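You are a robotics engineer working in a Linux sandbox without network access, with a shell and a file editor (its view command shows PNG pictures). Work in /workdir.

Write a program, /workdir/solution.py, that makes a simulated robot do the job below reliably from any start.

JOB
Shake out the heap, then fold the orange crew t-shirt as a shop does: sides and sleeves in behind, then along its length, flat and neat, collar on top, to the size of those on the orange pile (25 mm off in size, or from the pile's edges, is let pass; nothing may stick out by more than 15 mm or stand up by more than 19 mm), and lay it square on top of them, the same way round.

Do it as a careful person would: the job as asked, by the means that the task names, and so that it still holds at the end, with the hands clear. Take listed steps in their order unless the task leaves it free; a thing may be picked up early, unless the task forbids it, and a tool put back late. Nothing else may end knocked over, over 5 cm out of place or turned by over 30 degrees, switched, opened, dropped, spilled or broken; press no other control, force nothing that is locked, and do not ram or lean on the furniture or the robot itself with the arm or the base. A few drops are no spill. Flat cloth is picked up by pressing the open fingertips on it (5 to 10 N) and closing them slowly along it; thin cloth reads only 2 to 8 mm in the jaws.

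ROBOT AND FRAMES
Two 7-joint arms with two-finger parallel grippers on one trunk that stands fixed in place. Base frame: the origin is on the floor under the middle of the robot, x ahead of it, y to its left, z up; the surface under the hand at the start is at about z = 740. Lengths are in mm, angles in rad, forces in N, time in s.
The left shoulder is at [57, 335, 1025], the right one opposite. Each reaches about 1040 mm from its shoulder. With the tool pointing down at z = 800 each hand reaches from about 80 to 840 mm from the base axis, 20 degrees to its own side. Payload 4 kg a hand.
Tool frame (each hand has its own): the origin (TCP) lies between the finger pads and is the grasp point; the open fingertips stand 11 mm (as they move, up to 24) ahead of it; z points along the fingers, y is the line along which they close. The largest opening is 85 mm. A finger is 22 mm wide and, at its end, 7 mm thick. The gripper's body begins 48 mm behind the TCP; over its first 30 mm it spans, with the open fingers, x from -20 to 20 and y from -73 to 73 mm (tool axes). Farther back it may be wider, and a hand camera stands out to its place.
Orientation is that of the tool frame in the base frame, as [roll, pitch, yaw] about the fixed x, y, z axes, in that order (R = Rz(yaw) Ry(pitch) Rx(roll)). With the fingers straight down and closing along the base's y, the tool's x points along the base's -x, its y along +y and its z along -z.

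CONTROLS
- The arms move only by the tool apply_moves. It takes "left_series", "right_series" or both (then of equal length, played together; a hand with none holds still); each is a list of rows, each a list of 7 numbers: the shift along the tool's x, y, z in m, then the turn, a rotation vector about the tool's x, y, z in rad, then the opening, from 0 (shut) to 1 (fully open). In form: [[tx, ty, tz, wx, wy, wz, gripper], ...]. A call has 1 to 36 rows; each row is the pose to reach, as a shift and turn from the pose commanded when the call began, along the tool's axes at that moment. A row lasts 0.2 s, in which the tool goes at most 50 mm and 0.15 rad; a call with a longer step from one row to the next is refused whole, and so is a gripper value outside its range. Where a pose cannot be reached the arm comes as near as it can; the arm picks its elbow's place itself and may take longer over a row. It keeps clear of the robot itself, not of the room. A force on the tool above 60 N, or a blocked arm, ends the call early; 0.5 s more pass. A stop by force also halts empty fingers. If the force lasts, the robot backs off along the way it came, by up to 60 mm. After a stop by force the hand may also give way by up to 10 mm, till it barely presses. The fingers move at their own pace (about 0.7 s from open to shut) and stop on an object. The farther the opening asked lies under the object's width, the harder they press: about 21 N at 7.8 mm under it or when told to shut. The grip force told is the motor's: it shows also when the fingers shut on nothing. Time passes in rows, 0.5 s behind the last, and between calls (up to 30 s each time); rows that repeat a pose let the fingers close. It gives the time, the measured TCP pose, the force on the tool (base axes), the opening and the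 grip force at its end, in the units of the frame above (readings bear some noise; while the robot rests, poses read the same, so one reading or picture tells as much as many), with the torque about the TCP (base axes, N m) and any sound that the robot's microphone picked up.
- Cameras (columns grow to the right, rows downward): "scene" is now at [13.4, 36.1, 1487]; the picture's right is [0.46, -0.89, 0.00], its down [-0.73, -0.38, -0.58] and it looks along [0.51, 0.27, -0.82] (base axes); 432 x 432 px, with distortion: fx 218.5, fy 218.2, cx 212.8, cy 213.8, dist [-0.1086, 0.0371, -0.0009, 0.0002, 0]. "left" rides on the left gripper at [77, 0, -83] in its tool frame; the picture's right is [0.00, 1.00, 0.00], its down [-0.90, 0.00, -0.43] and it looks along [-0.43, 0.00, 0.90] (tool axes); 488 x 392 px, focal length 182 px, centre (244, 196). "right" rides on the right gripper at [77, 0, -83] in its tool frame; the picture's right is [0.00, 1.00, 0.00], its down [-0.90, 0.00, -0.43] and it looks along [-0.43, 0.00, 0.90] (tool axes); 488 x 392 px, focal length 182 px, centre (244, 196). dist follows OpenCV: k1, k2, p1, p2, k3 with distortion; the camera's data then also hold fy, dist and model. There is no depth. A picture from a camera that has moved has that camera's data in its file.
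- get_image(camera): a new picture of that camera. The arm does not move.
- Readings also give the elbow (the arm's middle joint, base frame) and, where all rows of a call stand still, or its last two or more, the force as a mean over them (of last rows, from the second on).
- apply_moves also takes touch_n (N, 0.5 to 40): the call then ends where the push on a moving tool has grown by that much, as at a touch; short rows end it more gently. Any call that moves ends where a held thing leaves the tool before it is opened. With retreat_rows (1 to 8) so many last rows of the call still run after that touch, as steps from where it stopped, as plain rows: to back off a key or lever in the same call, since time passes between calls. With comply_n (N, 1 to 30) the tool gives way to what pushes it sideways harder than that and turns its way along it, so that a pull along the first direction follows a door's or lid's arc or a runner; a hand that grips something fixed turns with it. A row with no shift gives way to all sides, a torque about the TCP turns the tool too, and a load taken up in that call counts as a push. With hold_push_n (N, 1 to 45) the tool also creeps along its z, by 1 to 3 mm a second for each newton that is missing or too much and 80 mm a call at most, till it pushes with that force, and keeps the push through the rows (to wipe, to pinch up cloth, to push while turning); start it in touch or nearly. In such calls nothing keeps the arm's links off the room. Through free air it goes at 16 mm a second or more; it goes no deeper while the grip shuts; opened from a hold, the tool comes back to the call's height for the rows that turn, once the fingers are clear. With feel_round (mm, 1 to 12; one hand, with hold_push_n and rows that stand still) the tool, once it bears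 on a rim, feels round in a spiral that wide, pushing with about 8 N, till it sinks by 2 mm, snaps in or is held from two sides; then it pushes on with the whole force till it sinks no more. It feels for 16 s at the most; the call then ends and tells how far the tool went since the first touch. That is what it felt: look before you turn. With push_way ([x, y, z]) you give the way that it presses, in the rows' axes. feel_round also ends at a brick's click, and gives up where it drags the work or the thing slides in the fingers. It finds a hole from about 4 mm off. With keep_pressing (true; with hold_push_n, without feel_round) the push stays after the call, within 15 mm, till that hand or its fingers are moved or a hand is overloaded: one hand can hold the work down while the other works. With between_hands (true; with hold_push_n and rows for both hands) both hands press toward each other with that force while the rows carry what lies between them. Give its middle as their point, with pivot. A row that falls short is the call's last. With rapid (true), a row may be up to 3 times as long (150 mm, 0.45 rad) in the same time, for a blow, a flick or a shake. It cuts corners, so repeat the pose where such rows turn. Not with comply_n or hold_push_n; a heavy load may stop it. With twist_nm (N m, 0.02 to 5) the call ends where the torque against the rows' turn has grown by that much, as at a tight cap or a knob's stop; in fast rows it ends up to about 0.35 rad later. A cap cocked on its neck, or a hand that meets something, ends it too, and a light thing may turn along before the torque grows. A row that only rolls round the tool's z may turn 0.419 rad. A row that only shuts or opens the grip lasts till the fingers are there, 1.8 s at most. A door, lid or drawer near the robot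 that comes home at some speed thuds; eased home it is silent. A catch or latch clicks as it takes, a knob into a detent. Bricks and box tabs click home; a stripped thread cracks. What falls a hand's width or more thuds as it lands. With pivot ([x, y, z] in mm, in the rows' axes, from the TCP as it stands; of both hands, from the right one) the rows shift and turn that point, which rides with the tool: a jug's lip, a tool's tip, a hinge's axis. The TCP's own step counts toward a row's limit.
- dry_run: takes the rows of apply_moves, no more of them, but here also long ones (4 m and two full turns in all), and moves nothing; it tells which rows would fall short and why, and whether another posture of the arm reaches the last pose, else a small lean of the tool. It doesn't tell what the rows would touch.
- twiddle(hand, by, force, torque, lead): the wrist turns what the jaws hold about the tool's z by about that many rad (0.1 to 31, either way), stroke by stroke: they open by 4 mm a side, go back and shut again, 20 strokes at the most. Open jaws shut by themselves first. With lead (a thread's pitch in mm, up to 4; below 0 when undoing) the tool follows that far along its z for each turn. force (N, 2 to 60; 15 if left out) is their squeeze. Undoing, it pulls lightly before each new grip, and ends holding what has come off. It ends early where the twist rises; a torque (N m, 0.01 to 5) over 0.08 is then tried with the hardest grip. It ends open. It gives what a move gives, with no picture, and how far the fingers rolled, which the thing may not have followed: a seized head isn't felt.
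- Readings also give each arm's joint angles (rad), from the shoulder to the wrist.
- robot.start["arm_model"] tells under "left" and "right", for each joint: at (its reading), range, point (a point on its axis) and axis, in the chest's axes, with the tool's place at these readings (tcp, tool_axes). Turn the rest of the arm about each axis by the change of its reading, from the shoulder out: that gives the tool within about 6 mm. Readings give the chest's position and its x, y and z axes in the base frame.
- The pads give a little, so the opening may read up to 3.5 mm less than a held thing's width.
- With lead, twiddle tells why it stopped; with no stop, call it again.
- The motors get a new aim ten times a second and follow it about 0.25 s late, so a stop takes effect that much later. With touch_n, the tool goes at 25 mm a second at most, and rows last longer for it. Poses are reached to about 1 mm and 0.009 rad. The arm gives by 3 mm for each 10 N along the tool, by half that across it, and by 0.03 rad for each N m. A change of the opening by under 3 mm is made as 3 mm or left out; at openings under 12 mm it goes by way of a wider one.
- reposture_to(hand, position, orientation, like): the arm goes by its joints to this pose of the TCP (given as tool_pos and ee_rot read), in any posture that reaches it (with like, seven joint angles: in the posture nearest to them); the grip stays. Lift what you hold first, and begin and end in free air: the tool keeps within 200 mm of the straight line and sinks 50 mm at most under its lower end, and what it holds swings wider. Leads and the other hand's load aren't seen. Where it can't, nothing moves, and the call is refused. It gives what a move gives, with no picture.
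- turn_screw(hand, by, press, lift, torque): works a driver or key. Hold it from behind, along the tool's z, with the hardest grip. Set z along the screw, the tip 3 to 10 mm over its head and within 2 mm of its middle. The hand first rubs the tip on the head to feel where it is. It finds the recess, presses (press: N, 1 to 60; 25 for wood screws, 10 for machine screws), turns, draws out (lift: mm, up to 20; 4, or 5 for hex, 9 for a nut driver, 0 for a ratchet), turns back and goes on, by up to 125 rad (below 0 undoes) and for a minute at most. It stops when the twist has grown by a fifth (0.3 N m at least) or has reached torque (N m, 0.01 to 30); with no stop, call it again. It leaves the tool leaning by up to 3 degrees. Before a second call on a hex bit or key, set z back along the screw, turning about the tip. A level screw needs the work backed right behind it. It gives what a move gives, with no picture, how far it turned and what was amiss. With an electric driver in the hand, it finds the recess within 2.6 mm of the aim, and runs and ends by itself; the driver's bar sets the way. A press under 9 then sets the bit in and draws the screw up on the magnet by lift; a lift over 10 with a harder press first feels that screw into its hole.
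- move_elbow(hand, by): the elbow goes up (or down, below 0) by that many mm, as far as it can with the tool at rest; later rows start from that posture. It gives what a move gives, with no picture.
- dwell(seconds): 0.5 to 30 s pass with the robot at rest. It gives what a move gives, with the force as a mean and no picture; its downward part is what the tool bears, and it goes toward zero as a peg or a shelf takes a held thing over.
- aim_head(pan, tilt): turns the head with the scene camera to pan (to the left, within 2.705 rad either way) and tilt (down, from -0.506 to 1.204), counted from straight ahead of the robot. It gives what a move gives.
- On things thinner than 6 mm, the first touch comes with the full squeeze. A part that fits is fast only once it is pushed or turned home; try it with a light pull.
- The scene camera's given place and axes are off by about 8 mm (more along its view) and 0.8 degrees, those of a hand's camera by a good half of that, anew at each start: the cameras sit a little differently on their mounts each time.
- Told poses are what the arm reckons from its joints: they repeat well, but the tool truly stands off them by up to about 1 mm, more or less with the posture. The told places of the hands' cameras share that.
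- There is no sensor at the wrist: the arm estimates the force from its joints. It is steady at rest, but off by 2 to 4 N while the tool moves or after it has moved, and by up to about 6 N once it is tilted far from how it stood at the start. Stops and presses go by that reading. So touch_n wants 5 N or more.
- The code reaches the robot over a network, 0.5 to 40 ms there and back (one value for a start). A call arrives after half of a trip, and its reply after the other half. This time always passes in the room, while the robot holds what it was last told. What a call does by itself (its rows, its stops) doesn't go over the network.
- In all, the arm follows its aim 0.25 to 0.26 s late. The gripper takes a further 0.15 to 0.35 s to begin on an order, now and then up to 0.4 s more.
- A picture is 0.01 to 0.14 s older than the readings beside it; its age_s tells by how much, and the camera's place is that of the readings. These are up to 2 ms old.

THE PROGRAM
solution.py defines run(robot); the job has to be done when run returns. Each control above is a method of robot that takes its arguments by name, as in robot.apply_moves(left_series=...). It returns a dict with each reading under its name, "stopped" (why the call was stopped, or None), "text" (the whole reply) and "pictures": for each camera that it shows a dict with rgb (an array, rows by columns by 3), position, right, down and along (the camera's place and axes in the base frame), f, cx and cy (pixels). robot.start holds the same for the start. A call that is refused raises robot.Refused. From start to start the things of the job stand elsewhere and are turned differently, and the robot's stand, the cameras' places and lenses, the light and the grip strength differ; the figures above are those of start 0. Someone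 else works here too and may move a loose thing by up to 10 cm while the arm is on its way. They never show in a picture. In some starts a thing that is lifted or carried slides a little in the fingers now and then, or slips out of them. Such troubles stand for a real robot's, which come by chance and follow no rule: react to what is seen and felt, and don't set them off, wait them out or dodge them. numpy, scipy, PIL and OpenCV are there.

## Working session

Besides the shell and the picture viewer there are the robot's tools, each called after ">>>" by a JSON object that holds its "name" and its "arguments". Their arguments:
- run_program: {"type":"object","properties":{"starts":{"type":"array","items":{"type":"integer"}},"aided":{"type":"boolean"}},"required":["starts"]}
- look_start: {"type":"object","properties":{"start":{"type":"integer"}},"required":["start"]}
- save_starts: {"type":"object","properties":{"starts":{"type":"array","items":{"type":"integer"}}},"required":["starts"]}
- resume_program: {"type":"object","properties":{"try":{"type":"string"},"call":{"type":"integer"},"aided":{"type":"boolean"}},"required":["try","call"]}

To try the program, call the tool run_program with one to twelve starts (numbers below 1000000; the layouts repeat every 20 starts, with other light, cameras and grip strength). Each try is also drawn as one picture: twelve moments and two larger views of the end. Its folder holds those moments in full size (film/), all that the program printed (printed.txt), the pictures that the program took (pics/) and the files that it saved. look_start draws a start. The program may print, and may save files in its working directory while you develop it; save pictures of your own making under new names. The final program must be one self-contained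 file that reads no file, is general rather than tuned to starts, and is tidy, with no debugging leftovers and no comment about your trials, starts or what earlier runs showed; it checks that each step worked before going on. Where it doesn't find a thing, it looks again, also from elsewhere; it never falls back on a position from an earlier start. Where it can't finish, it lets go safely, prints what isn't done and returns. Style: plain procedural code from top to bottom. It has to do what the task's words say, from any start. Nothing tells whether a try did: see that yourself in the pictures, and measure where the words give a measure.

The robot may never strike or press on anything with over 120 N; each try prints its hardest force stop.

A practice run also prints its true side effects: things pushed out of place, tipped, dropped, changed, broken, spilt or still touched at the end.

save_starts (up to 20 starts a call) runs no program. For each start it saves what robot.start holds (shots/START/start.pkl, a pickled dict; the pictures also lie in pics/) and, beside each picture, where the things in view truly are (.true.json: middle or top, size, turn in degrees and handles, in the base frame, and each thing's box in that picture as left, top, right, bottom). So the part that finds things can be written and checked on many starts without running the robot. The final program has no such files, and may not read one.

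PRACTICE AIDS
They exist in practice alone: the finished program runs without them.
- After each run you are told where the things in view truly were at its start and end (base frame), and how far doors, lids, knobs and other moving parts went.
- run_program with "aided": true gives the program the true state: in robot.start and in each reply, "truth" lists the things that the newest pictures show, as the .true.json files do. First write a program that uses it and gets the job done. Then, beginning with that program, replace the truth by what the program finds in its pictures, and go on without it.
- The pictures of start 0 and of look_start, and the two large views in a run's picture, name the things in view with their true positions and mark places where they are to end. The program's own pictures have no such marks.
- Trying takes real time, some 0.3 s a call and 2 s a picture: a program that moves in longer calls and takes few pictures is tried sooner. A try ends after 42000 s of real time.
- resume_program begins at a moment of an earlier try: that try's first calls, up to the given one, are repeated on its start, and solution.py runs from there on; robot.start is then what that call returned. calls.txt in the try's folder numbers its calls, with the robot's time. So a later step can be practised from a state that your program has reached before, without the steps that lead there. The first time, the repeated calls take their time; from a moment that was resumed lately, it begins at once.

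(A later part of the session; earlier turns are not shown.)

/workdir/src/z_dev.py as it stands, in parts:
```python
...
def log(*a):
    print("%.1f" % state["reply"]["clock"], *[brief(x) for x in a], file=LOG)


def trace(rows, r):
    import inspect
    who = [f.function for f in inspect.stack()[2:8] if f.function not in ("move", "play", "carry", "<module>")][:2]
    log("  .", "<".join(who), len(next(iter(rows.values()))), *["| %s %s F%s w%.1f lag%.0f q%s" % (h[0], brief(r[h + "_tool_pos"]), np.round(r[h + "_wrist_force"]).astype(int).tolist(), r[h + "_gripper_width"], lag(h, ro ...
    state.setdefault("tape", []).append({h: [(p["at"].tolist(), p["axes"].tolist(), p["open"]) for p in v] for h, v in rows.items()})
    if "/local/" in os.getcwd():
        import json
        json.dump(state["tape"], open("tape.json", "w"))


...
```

```bash
cd /workdir; for d in runs/015_*; do k=$((${d: -3} % 12)); echo "== $d inset=$((42+14*(k%3))) low=$((k/3%2)) taper=$((k/6))"; grep -E " (crease|sleeve|short|side|flap|packet|strip|SETBACK|END|REFUSED) " $d/log.txt | cut -c1-200; done
```

```text
== runs/015_start172 inset=56 low=1 taper=0
57.8 crease [-1.03,288] 34 [-295,571]
57.8 flap 233 496
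69.5 sleeve -295 571 [-295,475]
72.3 short {left=1.08 right=9} -23 [-1.15,2.33,7.23,10,nan,nan,nan,nan,nan,nan,nan,11,4.65,-3.98,-15]
74.2 short {left=0.37 right=0.75} -21 [-1.74,1.56,5.50,8,nan,nan,nan,nan,nan,nan,nan,2.38,-2.76,-10,-20]
80.1 side {right=[348,512] left=[216,12]} [-4.54,-10,-15,-15,-14,-14,-13,-11,-6.54,-2.31,1.92,9,16,20,28] -2.00
91.5 short {left=2.26 right=3.40} 7.46 [-1.47,2.29,4.21,5.13,3.76,2.33,0.61,-2.94,-4.50,-4.43,-0.11,3.35,3.43,6.97,9]
96.9 strip [[-127,-140,-141,-140,-133,-119,-103],[117,121,121,115,113,120,121]] -14 670
113.1 short {left=28 right=19} 0.00 [28,29,27,26,25,23,20,19,20,21]
115.3 short {left=4.79 right=4.56} 0.00 [7.67,6.11,4.00,2.86,2.50,2.81,4.30,3.89,3.56,6.08]
123.5 strip [[-142,-144,-145,-142,-141,-145,-142],[131,138,141,139,138,140,139]] 346 681
123.5 packet [-140,131] {left=348 right=348} 333
163.7 END 14 [15,20,16,25]
== runs/015_start173 inset=70 low=1 taper=0
56.5 crease [-0.92,234] 7.55 [-273,550]
56.5 flap 220 474
72.4 sleeve -273 550 [-273,492]
75.1 short {left=0.78 right=12} -8 [0.02,1.24,4.25,7.00,9,10,11,nan,nan,nan,nan,nan,17,13,0.59]
76.9 short {left=-0.37 right=1.84} -9 [-2.21,0.60,1.95,3.41,5.13,6.09,nan,nan,nan,nan,nan,nan,4.66,1.31,-7.23]
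82.6 side {right=[342,508] left=[228,11]} [5.41,6.40,7.68,6.99,10,12,15,20,25,27,29,30,35,40,44] 27
92.4 short {left=-11 right=-3.15} 4.53 [-14,-10,-10,-7.84,-7.35,-7.56,-7.36,-8,-8,-10,-7.91,-6.29,-1.86,0.67,3.41]
96.2 short {left=-3.78 right=0.77} 5.70 [-5.37,-3.68,-2.84,-1.08,-0.34,-1.87,-2.25,-4.80,-6.51,-5.19,-3.44,-1.61,1.46,5.08,6.37]
103.9 strip [[-112,-118,-121,-122,-127,-126,-120],[142,144,142,135,124,123,126]] -12 685
116.1 short {left=18 right=18} 0.00 [18,18,18,17,18,18,19,18,18,18]
118.4 short {left=2.32 right=2.45} 0.00 [2.21,3.17,1.93,1.58,1.31,2.43,2.81,2.79,2.75,2.05]
128.5 strip [[-140,-146,-150,-153,-156,-160,-164],[130,130,130,130,128,130,131]] 350 689
128.5 packet [-129,141] {left=352 right=352} 337
171.4 END 10 [9,5.33,4.52,6.86]
== runs/015_start174 inset=42 low=0 taper=1
54.6 crease [-1.08,284] 17 [-290,548]
54.6 flap 218 479
63.6 sleeve -290 548 [-290,475]
66.1 short {left=1.20 right=5.39} -22 [-4.03,2.82,7.36,11,nan,nan,nan,nan,nan,nan,nan,8,3.75,-6.03,-13]
71.3 side {right=[347,508] left=[224,22]} [-11,-16,-20,-21,-20,-18,-13,-11,-8,-5.43,-0.79,7.51,10,18,23] -4.37
82.7 short {left=-4.85 right=-1.86} 3.90 [-6.99,-4.84,-4.54,-3.18,-3.14,-4.83,-4.83,-5.17,-7.96,-6.48,-4.56,-3.08,0.03,2.43,-0.39]
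88.2 strip [[-121,-139,-142,-142,-136,-130,-112],[93,99,105,105,105,111,114]] -7.71 676
103.1 short {left=7.52 right=-5.75} 0.00 [4.78,12,9,5.62,0.24,-0.91,-2.60,-3.71,-5.74,nan]
110.9 strip [[-144,-151,-158,-162,-166,-164,-161],[105,119,125,124,120,120,122]] 347 672
110.9 packet [-125,125] {left=347 right=358} 319
144.5 END 15 [25,34,-5.91,28]
== runs/015_start175 inset=56 low=0 taper=1
== runs/015_start176 inset=70 low=0 taper=1
56.9 crease [-0.99,266] 22 [-250,570]
56.9 flap 213 498
66.6 sleeve -250 570 [-250,553]
69.9 short {left=-0.75 right=13} -15 [-2.71,0.44,3.40,11,13,15,17,20,23,nan,nan,nan,nan,nan,11]
71.8 short {left=1.02 right=4.06} -17 [-1.11,1.10,5.80,12,13,14,15,17,nan,nan,nan,nan,nan,nan,-1.26]
78.0 side {right=[348,510] left=[230,16]} [-0.33,-2.15,-10,-12,-12,-16,-16,-17,-20,-23,-25,-23,-16,-6.77,-0.51] -23
89.4 short {left=3.29 right=15} 4.34 [3.86,4.26,3.10,4.75,7.73,8,8,6.74,7.95,9,11,14,17,19,21]
91.6 short {left=1.97 right=3.72} 5.84 [2.30,1.36,1.65,1.02,1.78,0.80,-1.28,-2.31,-2.03,-0.76,1.42,3.25,5.09,5.55,7.17]
97.2 strip [[-112,-130,-138,-147,-155,-157,-130],[91,94,99,104,106,111,112]] -6.45 676
111.7 short {left=22 right=21} 0.00 [24,25,23,20,19,20,20,21,22,23]
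114.5 short {left=6.47 right=2.61} 0.00 [4.88,6.08,7.78,6.89,6.37,5.66,3.70,2.30,1.97,0.94]
124.2 strip [[-145,-148,-149,-146,-138,-131,-130],[125,122,132,136,131,120,121]] 326 658
124.2 packet [-138,131] {left=328 right=328} 330
163.4 END 12 [-3.24,11,14,21]
== runs/015_start177 inset=42 low=1 taper=1
56.1 crease [-0.82,223] 21 [-242,600]
56.1 flap 213 482
66.0 sleeve -242 600 [-242,572]
68.7 short {left=5.83 right=20} -10 [2.63,6.58,12,15,17,18,19,20,22,24,nan,nan,nan,-59,nan]
70.4 short {left=1.79 right=11} -5.20 [0.30,3.46,3.84,5.53,7.01,7.74,10,11,14,nan,nan,nan,nan,nan,12]
72.2 short {left=-1.23 right=-0.29} -7.13 [-3.52,-0.19,1.32,2.06,3.76,4.47,4.09,4.63,6.41,nan,nan,nan,nan,nan,-0.76]
78.1 side {right=[351,506] left=[224,37]} [9,3.54,-0.08,-0.78,-2.13,-5.10,-5.79,-7.14,-8,-9,-11,-11,-8,-5.73,-1.48] -10
87.7 short {left=9 right=13} 6.53 [7.00,9,8,9,13,10,7.92,4.89,5.20,6.34,9,12,14,18,17]
90.5 short {left=2.74 right=2.65} 6.92 [0.81,3.02,1.76,2.53,2.38,-0.25,-2.85,-3.50,-2.19,-1.50,-0.28,1.61,4.05,7.12,5.19]
95.9 strip [[-106,-121,-133,-145,-151,-163,-147],[110,116,117,118,120,123,124]] -7.46 673
100.9 SETBACK a hand could not get to its place
== runs/015_start178 inset=56 low=1 taper=1
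56.5 crease [-0.96,251] 14 [-240,574]
56.5 flap 208 467
74.4 sleeve -240 574 [-240,562]
77.2 short {left=-8 right=3.78} -10 [-12,-5.99,-4.85,-0.51,1.37,2.17,4.51,6.77,9,10,nan,nan,nan,nan,nan]
84.6 side {right=[348,512] left=[236,15]} [12,10,6.12,1.45,-0.60,-4.54,-9,-10,-13,-12,-19,-26,-30,-26,-15] -26
93.9 short {left=-4.00 right=3.67} 6.03 [-5.35,-3.83,-3.35,-3.19,-1.88,-2.15,-4.45,-4.33,-4.31,-2.46,-0.33,2.13,4.80,8,7.72]
100.3 strip [[-102,-118,-134,-147,-162,-185,-161],[80,85,88,86,86,89,88]] -7.04 675
112.4 short {left=18 right=13} 0.00 [12,20,20,18,16,15,14,12,nan,nan]
114.6 short {left=6.91 right=4.42} 0.00 [6.31,7.45,7.53,7.12,7.46,6.29,3.81,4.84,nan,nan]
123.0 strip [[-115,-117,-126,-136,-136,-128,-113],[127,129,131,133,135,136,135]] 325 678
123.0 packet [-120,123] {left=327 right=328} 351
159.9 END 11 [18,5.63,4.50,22]
== runs/015_start179 inset=70 low=1 taper=1
57.1 crease [-0.94,229] -3.85 [-243,576]
57.1 flap 206 466
80.1 sleeve -243 576 [-243,564]
82.9 short {left=3.02 right=10} -11 [0.33,4.68,6.44,9,12,14,15,15,17,23,nan,nan,nan,nan,10]
85.2 short {left=-0.46 right=6.22} -12 [-2.94,0.34,4.44,6.48,7.50,10,13,13,14,nan,nan,nan,nan,nan,4.55]
93.1 side {right=[348,510] left=[230,18]} [2.04,-3.93,-7.36,-8,-12,-13,-15,-13,-15,-21,-24,-32,-28,-22,-10] -27
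103.9 short {left=0.39 right=6.55} 8 [1.15,-1.02,0.74,1.54,1.33,0.71,-0.19,-1.98,-1.96,-0.70,1.84,4.24,7.81,11,14]
109.9 strip [[-106,-124,-139,-143,-158,-175,-145],[85,92,95,98,99,104,108]] -14 674
121.9 short {left=-16 right=-5.86} 0.00 [-28,-21,-18,-13,-10,-6.43,-4.94,-5.89,-6.68,-6.47]
124.9 short {left=-9 right=-2.18} 0.00 [nan,-12,-10,-8,-7.09,-4.17,-3.84,-4.13,-1.52,nan]
133.4 strip [[-119,-122,-132,-139,-129,-119,-114],[121,126,130,132,135,134,134]] 343 670
133.4 packet [-120,119] {left=352 right=346} 321
171.6 END 10 [1.23,2.58,4.42,26]
== runs/015_start180 inset=42 low=0 taper=0
52.4 crease [-0.96,253] 16 [-250,580]
52.4 flap 214 495
61.9 sleeve -250 580 [-250,551]
64.5 short {left=-2.71 right=8} -19 [-4.70,-0.46,4.08,9,12,16,17,19,22,nan,nan,nan,nan,nan,5.01]
66.2 short {left=-0.28 right=4.12} -18 [-3.18,1.26,6.48,10,13,15,16,17,19,nan,nan,nan,nan,nan,0.61]
73.1 side {right=[347,503] left=[246,27]} [0.27,-1.98,-6.76,-12,-17,-19,-20,-23,-25,-27,-26,-30,-20,-11,-4.69] -27
84.5 short {left=-5.33 right=5.50} 0.54 [-5.41,-5.42,-3.35,-2.88,0.17,2.08,1.28,-0.10,0.20,0.86,2.44,4.74,7.28,10,7.57]
90.9 strip [[-126,-140,-149,-153,-157,-152,-131],[90,95,99,102,102,108,109]] -12 677
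105.8 short {left=24 right=9} 0.00 [30,29,26,20,13,11,10,9,9,9]
108.6 short {left=5.35 right=3.84} 0.00 [1.84,5.18,6.15,7.19,6.88,4.91,4.15,0.74,1.71,4.98]
121.3 strip [[-142,-152,-155,-153,-144,-133,-124],[133,135,137,135,134,136,135]] 345 677
121.3 packet [-135,139] {left=349 right=346} 330
159.3 END 33 [35,29,-6.08,30]
== runs/015_start181 inset=56 low=0 taper=0
== runs/015_start182 inset=70 low=0 taper=0
61.1 crease [-0.90,212] -10 [-236,576]
61.1 flap 201 463
78.9 sleeve -236 576 [-236,564]
81.9 short {left=1.75 right=21} -12 [-0.83,3.41,7.31,13,16,19,20,22,24,25,nan,nan,nan,nan,22]
83.7 short {left=1.06 right=10} -9 [-4.22,2.82,6.78,8,9,10,11,12,14,nan,nan,nan,nan,nan,9]
85.6 short {left=-2.85 right=2.58} -4.79 [-5.63,-2.93,1.30,2.91,4.14,3.36,2.62,2.33,4.28,nan,nan,nan,nan,nan,1.98]
92.0 side {right=[348,507] left=[233,14]} [5.13,1.32,-0.40,-0.40,-2.53,-4.25,-6.38,-7.22,-10,-13,-9,-19,-17,-11,-8] -16
103.3 short {left=-22 right=-1.68} -0.17 [-22,-20,-19,-18,-15,-10,-11,-9,-7.01,-6.42,-5.11,-2.62,-1.07,0.76,2.76]
106.3 short {left=-4.61 right=2.66} 3.93 [-5.49,-4.20,-3.24,-3.06,-1.72,-2.22,-2.00,-2.99,-4.17,-2.66,-0.92,1.66,3.76,6.40,6.24]
112.1 strip [[-120,-128,-137,-145,-150,-159,-146],[106,107,112,114,113,118,119]] -17 678
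124.8 short {left=29 right=21} 0.00 [35,36,30,22,18,19,19,21,23,23]
127.7 short {left=7.09 right=3.35} 0.00 [5.28,8,8.00,7.83,5.63,3.79,3.28,2.98,3.56,4.17]
137.3 strip [[-145,-148,-147,-147,-142,-137,-128],[136,152,163,162,158,146,145]] 335 679
137.3 packet [-149,130] {left=335 right=337} 343
179.6 END 14 [18,24,15,40]
184.8 SETBACK a hand could not get to its place
== runs/015_start183 inset=42 low=1 taper=0
57.4 crease [-0.92,250] 23 [-238,582]
57.4 flap 216 494
67.9 sleeve -238 582 [-238,570]
70.6 short {left=-11 right=-63} -16 [-12,-9,-4.99,-2.04,1.88,4.82,6.17,7.95,10,13,nan,nan,-61,nan,-2.03]
73.5 short {left=-1.97 right=28} -19 [-2.56,1.34,5.49,11,16,21,26,30,38,46,51,33,nan,30,23]
75.1 short {left=0.72 right=7.39} -14 [-0.24,3.21,4.94,7.65,9,12,18,20,23,24,nan,nan,nan,-24,11]
82.2 side {right=[344,496] left=[234,24]} [-4.04,-10,-12,-14,-17,-14,-21,-23,-25,-30,-34,-37,-32,-18,-14] -33
93.4 short {left=10 right=10} 5.69 [2.56,10,10,9,10,10,7.59,5.72,5.01,4.83,6.30,9,12,12,15]
95.6 short {left=5.02 right=3.59} 4.44 [-2.42,5.75,6.60,6.06,7.30,6.88,2.13,0.77,-0.64,0.97,1.12,2.37,4.46,6.16,7.04]
102.9 strip [[-136,-142,-146,-158,-176,-167,-143],[95,99,101,97,98,102,102]] 8 683
114.1 short {left=25 right=7.00} 0.00 [26,27,26,23,19,15,12,10,7.96,5.36]
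116.3 short {left=12 right=0.82} 0.00 [16,14,10,7.56,6.46,5.84,5.16,4.11,-1.13,0.53]
118.5 short {left=4.29 right=-2.58} 0.00 [5.74,5.00,3.77,3.03,1.58,0.22,-2.44,-4.03,-4.21,-0.32]
127.9 strip [[-152,-155,-158,-162,-157,-157,-154],[113,115,118,121,122,125,123]] 352 682
127.9 packet [-133,133] {left=352 right=352} 330
167.1 END 17 [12,24,3.18,34]
```

```bash
cd /workdir; D=$(ls -d runs/015_start{180,172,183,173,174,176,178,179,182}); python3 tools/hmap.py hm $(for s in 180 182 183 172 173 174 176 178 179; do echo runs/015_start$s; done) 2>&1 | tail -12
```

```text
Traceback (most recent call last):
  File "/workdir/tools/hmap.py", line 41, in <module>
    vz.save(np.hstack(rows),sys.argv[1])
            ~~~~~~~~~^^^^^^
ValueError: need at least one array to concatenate
```

```bash
cd /workdir; cat tools/hmap.py; cat tools/looks.py | head -40; cat tools/stage.py
```

```text
"""hmap.py NAME DIR... : end state with a stereo height map"""
import sys,glob,re,os; sys.path[:0]=['/workdir/tools']
import numpy as np, cv2, vz
from stage import pics
def sweep(ps,X,Y,zs,sig=5):
    cs=[]
    for z in zs:
        g=[]
        for p in ps:
            uv=np.nan_to_num(vz.project(p,np.stack([X,Y,np.full_like(X,z)],-1)),nan=-9).astype(np.float32)
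            a=cv2.remap(p['g'],uv[...,0],uv[...,1],cv2.INTER_CUBIC); g.append(a)
        B=lambda a: cv2.GaussianBlur(a,(0,0),sig)
        cs.append(B(g[0]*g[1])/np.sqrt(B(g[0]**2)*B(g[1]**2)+1e-9))
    cs=np.array(cs); k=np.clip(cs.argmax(0),1,len(zs)-2)
    c0,c1,c2=(np.take_along_axis(cs,(k+o)[None],0)[0] for o in (-1,0,1))
    return zs[k]+(zs[1]-zs[0])*np.clip(0.5*(c0-c2)/np.minimum(c0-2*c1+c2,-1e-6),-1,1),c1
def prep(f):
    p=vz.load(f); g=np.log(p['rgb'].astype(np.float32).sum(-1)+30); g=cv2.GaussianBlur(g,(0,0),0.6)-cv2.GaussianBlur(g,(0,0),2.0)
    p['g']=g/np.sqrt(cv2.GaussianBlur(g*g,(0,0),2.5)+2e-5); return p
def colour(h,lo,hi): return cv2.applyColorMap(np.clip((h-lo)/(hi-lo)*255,0,255).astype(np.uint8),cv2.COLORMAP_TURBO)[...,::-1].copy()
if __name__=='__main__':
  rows=[]
  for d in sys.argv[2:]:
    if not os.path.exists(d+'/film.png'): continue
    P=pics(d); fin=[f for f,w,l in P if (w.startswith('finale') or 'bumps_on' in w) and f.endswith('right.png')]
    if 'bumps_on' in ''.join(w for f,w,l in P): fin=fin[:2] if os.environ.get('FIRST') else fin[-2:]
    if len(fin)<2: continue
    ox,oy,a=map(float,re.findall(r'pile \{origin=\[([-\d.]+),([-\d.]+)\] angle=([-\d.]+)',open(d+'/log.txt').read())[-1])
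    U,V=np.meshgrid(np.arange(250,-250,-1.5),np.arange(215,-215,-1.5),indexing='ij')
    X=ox+np.cos(a)*U-np.sin(a)*V; Y=oy+np.sin(a)*U+np.cos(a)*V
    ps=[prep(f) for f in fin[:2]]
    h,c=sweep(ps,X,Y,np.arange(716,850,3.0),6)
    uv=np.nan_to_num(vz.project(ps[0],np.stack([X,Y,cv2.medianBlur(h.astype(np.float32),5)],-1)),nan=-9).astype(np.float32)
    im=cv2.remap(ps[0]['rgb'],uv[...,0],uv[...,1],cv2.INTER_CUBIC); o=(im[...,0].astype(int)-im[...,2])>40
    inner=cv2.erode(o.astype(np.uint8),np.ones((13,13),np.uint8))>0
    tab=np.median(h[(~cv2.dilate(o.astype(np.uint8),np.ones((21,21),np.uint8)).astype(bool))&(c>0.5)]) if np.any(c>0.5) else 0
    print(d,'table %.0f'%tab,'top pct 5/50/95/99.5',np.round(np.percentile(h[inner],[5,50,95,99.5])),'corr %.2f'%np.median(c[inner]))
    hc=colour(h,np.median(h[inner])-25,np.median(h[inner])+25); hc[c<0.3]=0
    for q in (im,hc): cv2.rectangle(q,(int(72/1.5),int(64/1.5)),(int(358/1.5),int(436/1.5)),(0,255,255),1)
    cv2.putText(im,d[-3:],(5,14),0,.5,(255,255,255)); rows.append(np.vstack([im,hc]))
  vz.save(np.hstack(rows),sys.argv[1])
"""looks.py NAME DIR... : ortho views of every look (left+right pair) with fit overlay; mock truth beside it"""
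import sys,glob,re,os; sys.path[:0]=['/workdir/sim','/workdir/tools']
import numpy as np, cv2, vz
from PIL import Image
def prog():
    g={}; exec(''.join(open(f).read() for f in sorted(glob.glob('/workdir/src/[a-g]_*.py'))),g); return g
G=prog(); RES=2.6; X1,Y1=1060,860
P=lambda p:np.round(np.stack([(Y1-np.asarray(p)[...,1])/RES,(X1-np.asarray(p)[...,0])/RES],-1)).astype(np.int32)
def pile_of(d):
    m=re.search(r'pile \{origin=\[(.*?),(.*?)\] angle=(.*?) size=\[(.*?),(.*?)\]',open(d+'/log.txt').read()); v=list(map(float,m.groups()))
    return dict(origin=np.array(v[:2]),angle=v[2],size=np.array(v[3:]),top=779.)
def pairs(d):
    fs=sorted(glob.glob(d+'/pics/*_left.png'))
    for f in fs:
        n=int(os.path.basename(f).split('_')[0]); r=f'{d}/pics/{n+1:03d}_right.png'
        if n and os.path.exists(r): yield f,r
def panel(d,f,r,truth=True):
    ps=[G['prepared'](vz.load(x),c) for x,c in((f,'left'),(r,'right'))]; G['state']['pile']=pile_of(d)
    im=vz.ortho(ps[0],744,150,X1,-130,Y1,RES,False).copy()
    try:
        sh=G['shirt_in'](ps); fit=G['fit_pattern'](sh)
        for p,m in zip(P(G['placed'](fit,G['EDGE'])),fit['met']): cv2.circle(im,tuple(map(int,p)),1,(0,255,0) if m>.5 else(0,0,255),-1)
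        t='%.0f ink%.0f a%.0f'%(fit['score'],fit['ink'],sh['area']/1000)
    except Exception as e: t=str(e)[:20]
    cv2.putText(im,d[-5:]+' '+os.path.basename(f)[:3]+' '+t,(2,12),0,.45,(255,255,0)); out=[im]
    if truth and os.path.exists(f[:-4]+'.npy'):
        import pins
        global S
        if 'S' not in globals(): S=pins.Sim()
        X=np.load(f[:-4]+'.npy').astype(float); H,W=im.shape[:2]; c=(X1-H*RES/2,Y1-W*RES/2)
        t=S.view(np.array([c[0],c[1],740+1e5]),np.array([0,0,-1.]),np.array([0,-1.,0]),1e5/RES,W,H,X)
        for k,nm in zip(S.c.keys,('h','H','s','S','N')): cv2.putText(t,nm,tuple(map(int,P(X[k,:2]))),0,.5,(0,0,255),2)
        out.append(t)
    return out
if __name__=='__main__':
    ims=[]
    for d in sys.argv[3:]:
        for f,r in list(pairs(d))[int(os.environ.get('FROM',1)):int(os.environ.get('TO',99))]: ims+=panel(d,f,r)
    c=int(sys.argv[2])
    while len(ims)%c: ims.append(ims[0]*0)
"""stage.py NAME COLS N x0 x1 y0 y1 res DIR... : ortho crop of the N-th left picture after the first diagonal look"""
import sys,glob,re,os; sys.path[:0]=['/workdir/tools']
import numpy as np, cv2, vz
def pics(d):
    """pictures in order with the log line before and after"""
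    L=open(d+'/log.txt').read().split('\n'); fs=sorted(glob.glob(d+'/pics/*.png'))[3:]; out=[]; k=0
    for i,l in enumerate(L):
        if re.match(r'[\d.]+   pic ',l) and k<len(fs):
            who=[x for x in L[:i] if '   . ' in x][-1].split()[2]
            out.append((fs[k],who,l)); k+=1
    return out
if __name__=='__main__':
    n,c,who,cam,idx=sys.argv[1],int(sys.argv[2]),sys.argv[3],sys.argv[4],int(sys.argv[5]); x0,x1,y0,y1,res,z=map(float,sys.argv[6:12]); ims=[]
    for d in sys.argv[12:]:
        if not os.path.exists(d+'/film.png'): continue
        f=[f for f,w,l in pics(d) if re.search(who,w) and f.endswith(cam+'.png')]
        if not -len(f)<=idx<len(f): continue
        f=f[idx]; im=vz.ortho(vz.load(f),z,x0,x1,y0,y1,res,True).copy()
        cv2.putText(im,f.split('start')[-1].replace('/pics',''),(30,26),0,.5,(255,255,255)); ims.append(im)
    while len(ims)%c: ims.append(ims[0]*0)
    vz.save(np.vstack([np.hstack(ims[i:i+c]) for i in range(0,len(ims),c)]),n)
```

```bash
cd /workdir; python3 - <<'EOF'
import glob,re
for d in glob.glob('runs/015_*'):
    L=open(d+'/log.txt').read().split('\n')
    for i,l in enumerate(L):
        if 'go_and_look<' in l:
            nxt=[x.split()[1] for x in L[i+1:] if len(x.split())>1 and x.split()[1] not in ('.','pic','repose','head')]
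            nxt=nxt[0] if nxt else ''
            if 'go_and_look<look' in l: L[i]=l.replace('go_and_look<look','look<fold_and_lay' if any(' flap ' in x for x in L[:i]) else 'look<shake_out')
            else: L[i]=l.replace('go_and_look<picture_from_above','picture_from_above<'+{'pile':'find_pile','strip':'lift_onto_pile','heights':'bumps_on_pile','END':'overhang'}.get(nxt,'x'))
    open(d+'/log.txt','w').write('\n'.join(L))
EOF
sed -i 's/("move", "play", "carry", "<module>")/("move", "play", "carry", "go_and_look", "<module>")/' src/z_dev.py
python3 tools/hmap.py hm $(for s in 180 182 174 176 ; do echo runs/015_start$s; done) 2>&1 | tail -12;  python3 tools/hmap.py hm2 $(for s in 183 172 173 178 179; do echo runs/015_start$s; done) 2>&1 | tail -12
```

```text
runs/015_start180 table 738 top pct 5/50/95/99.5 [776. 803. 809. 812.] corr 0.83
runs/015_start182 table 779 top pct 5/50/95/99.5 [791. 812. 823. 825.] corr 0.58
runs/015_start174 table 742 top pct 5/50/95/99.5 [776. 800. 813. 815.] corr 0.78
runs/015_start176 table 827 top pct 5/50/95/99.5 [787. 803. 812. 815.] corr 0.70
runs/015_start183 table 788 top pct 5/50/95/99.5 [793. 803. 813. 818.] corr 0.74
runs/015_start172 table 727 top pct 5/50/95/99.5 [780. 800. 808. 811.] corr 0.71
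runs/015_start173 table 757 top pct 5/50/95/99.5 [786. 802. 809. 811.] corr 0.72
runs/015_start178 table 752 top pct 5/50/95/99.5 [791. 811. 819. 821.] corr 0.81
runs/015_start179 table 739 top pct 5/50/95/99.5 [792. 801. 809. 811.] corr 0.80
```

View /workdir/view/hm.png

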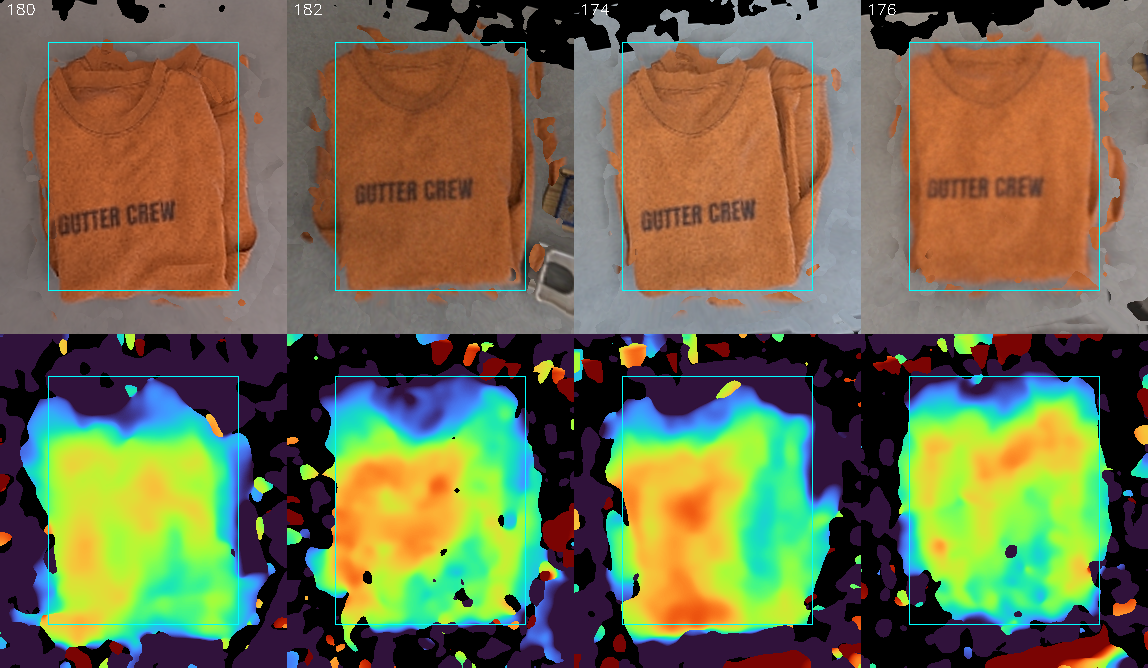

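View /workdir/view/hm2.png

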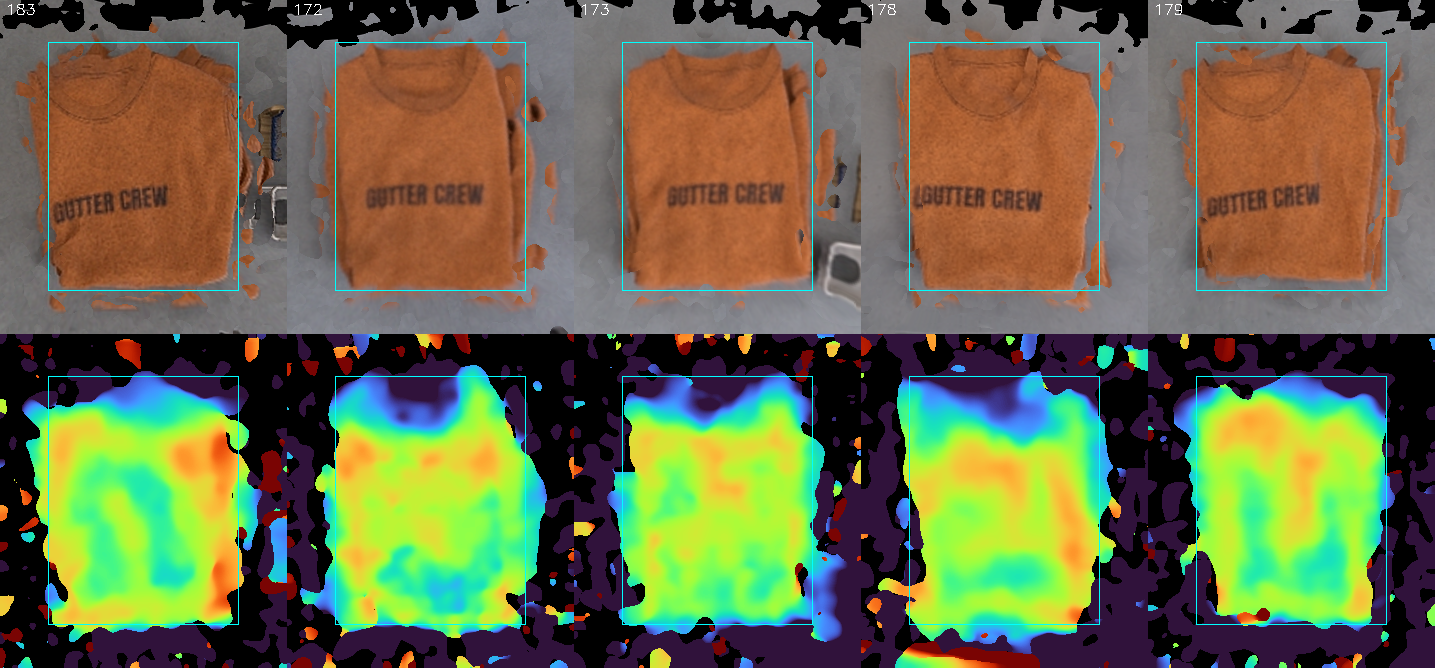

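```bash
cd /workdir; D=$(for s in 172 173 174 176 177 178 179 180 182 183; do echo runs/015_start$s; done); python3 tools/stage.py s1 4 "look<fold" left 0 180 1020 20 720 1.9 746 $D; python3 tools/stage.py s2 5 "look<fold" left 1 180 1020 20 480 1.7 748 $D; python3 tools/stage.py s3 5 "picture_from_above<lift" right 0 200 680 -30 470 1.4 758 $D
```

```text
(no output)
```

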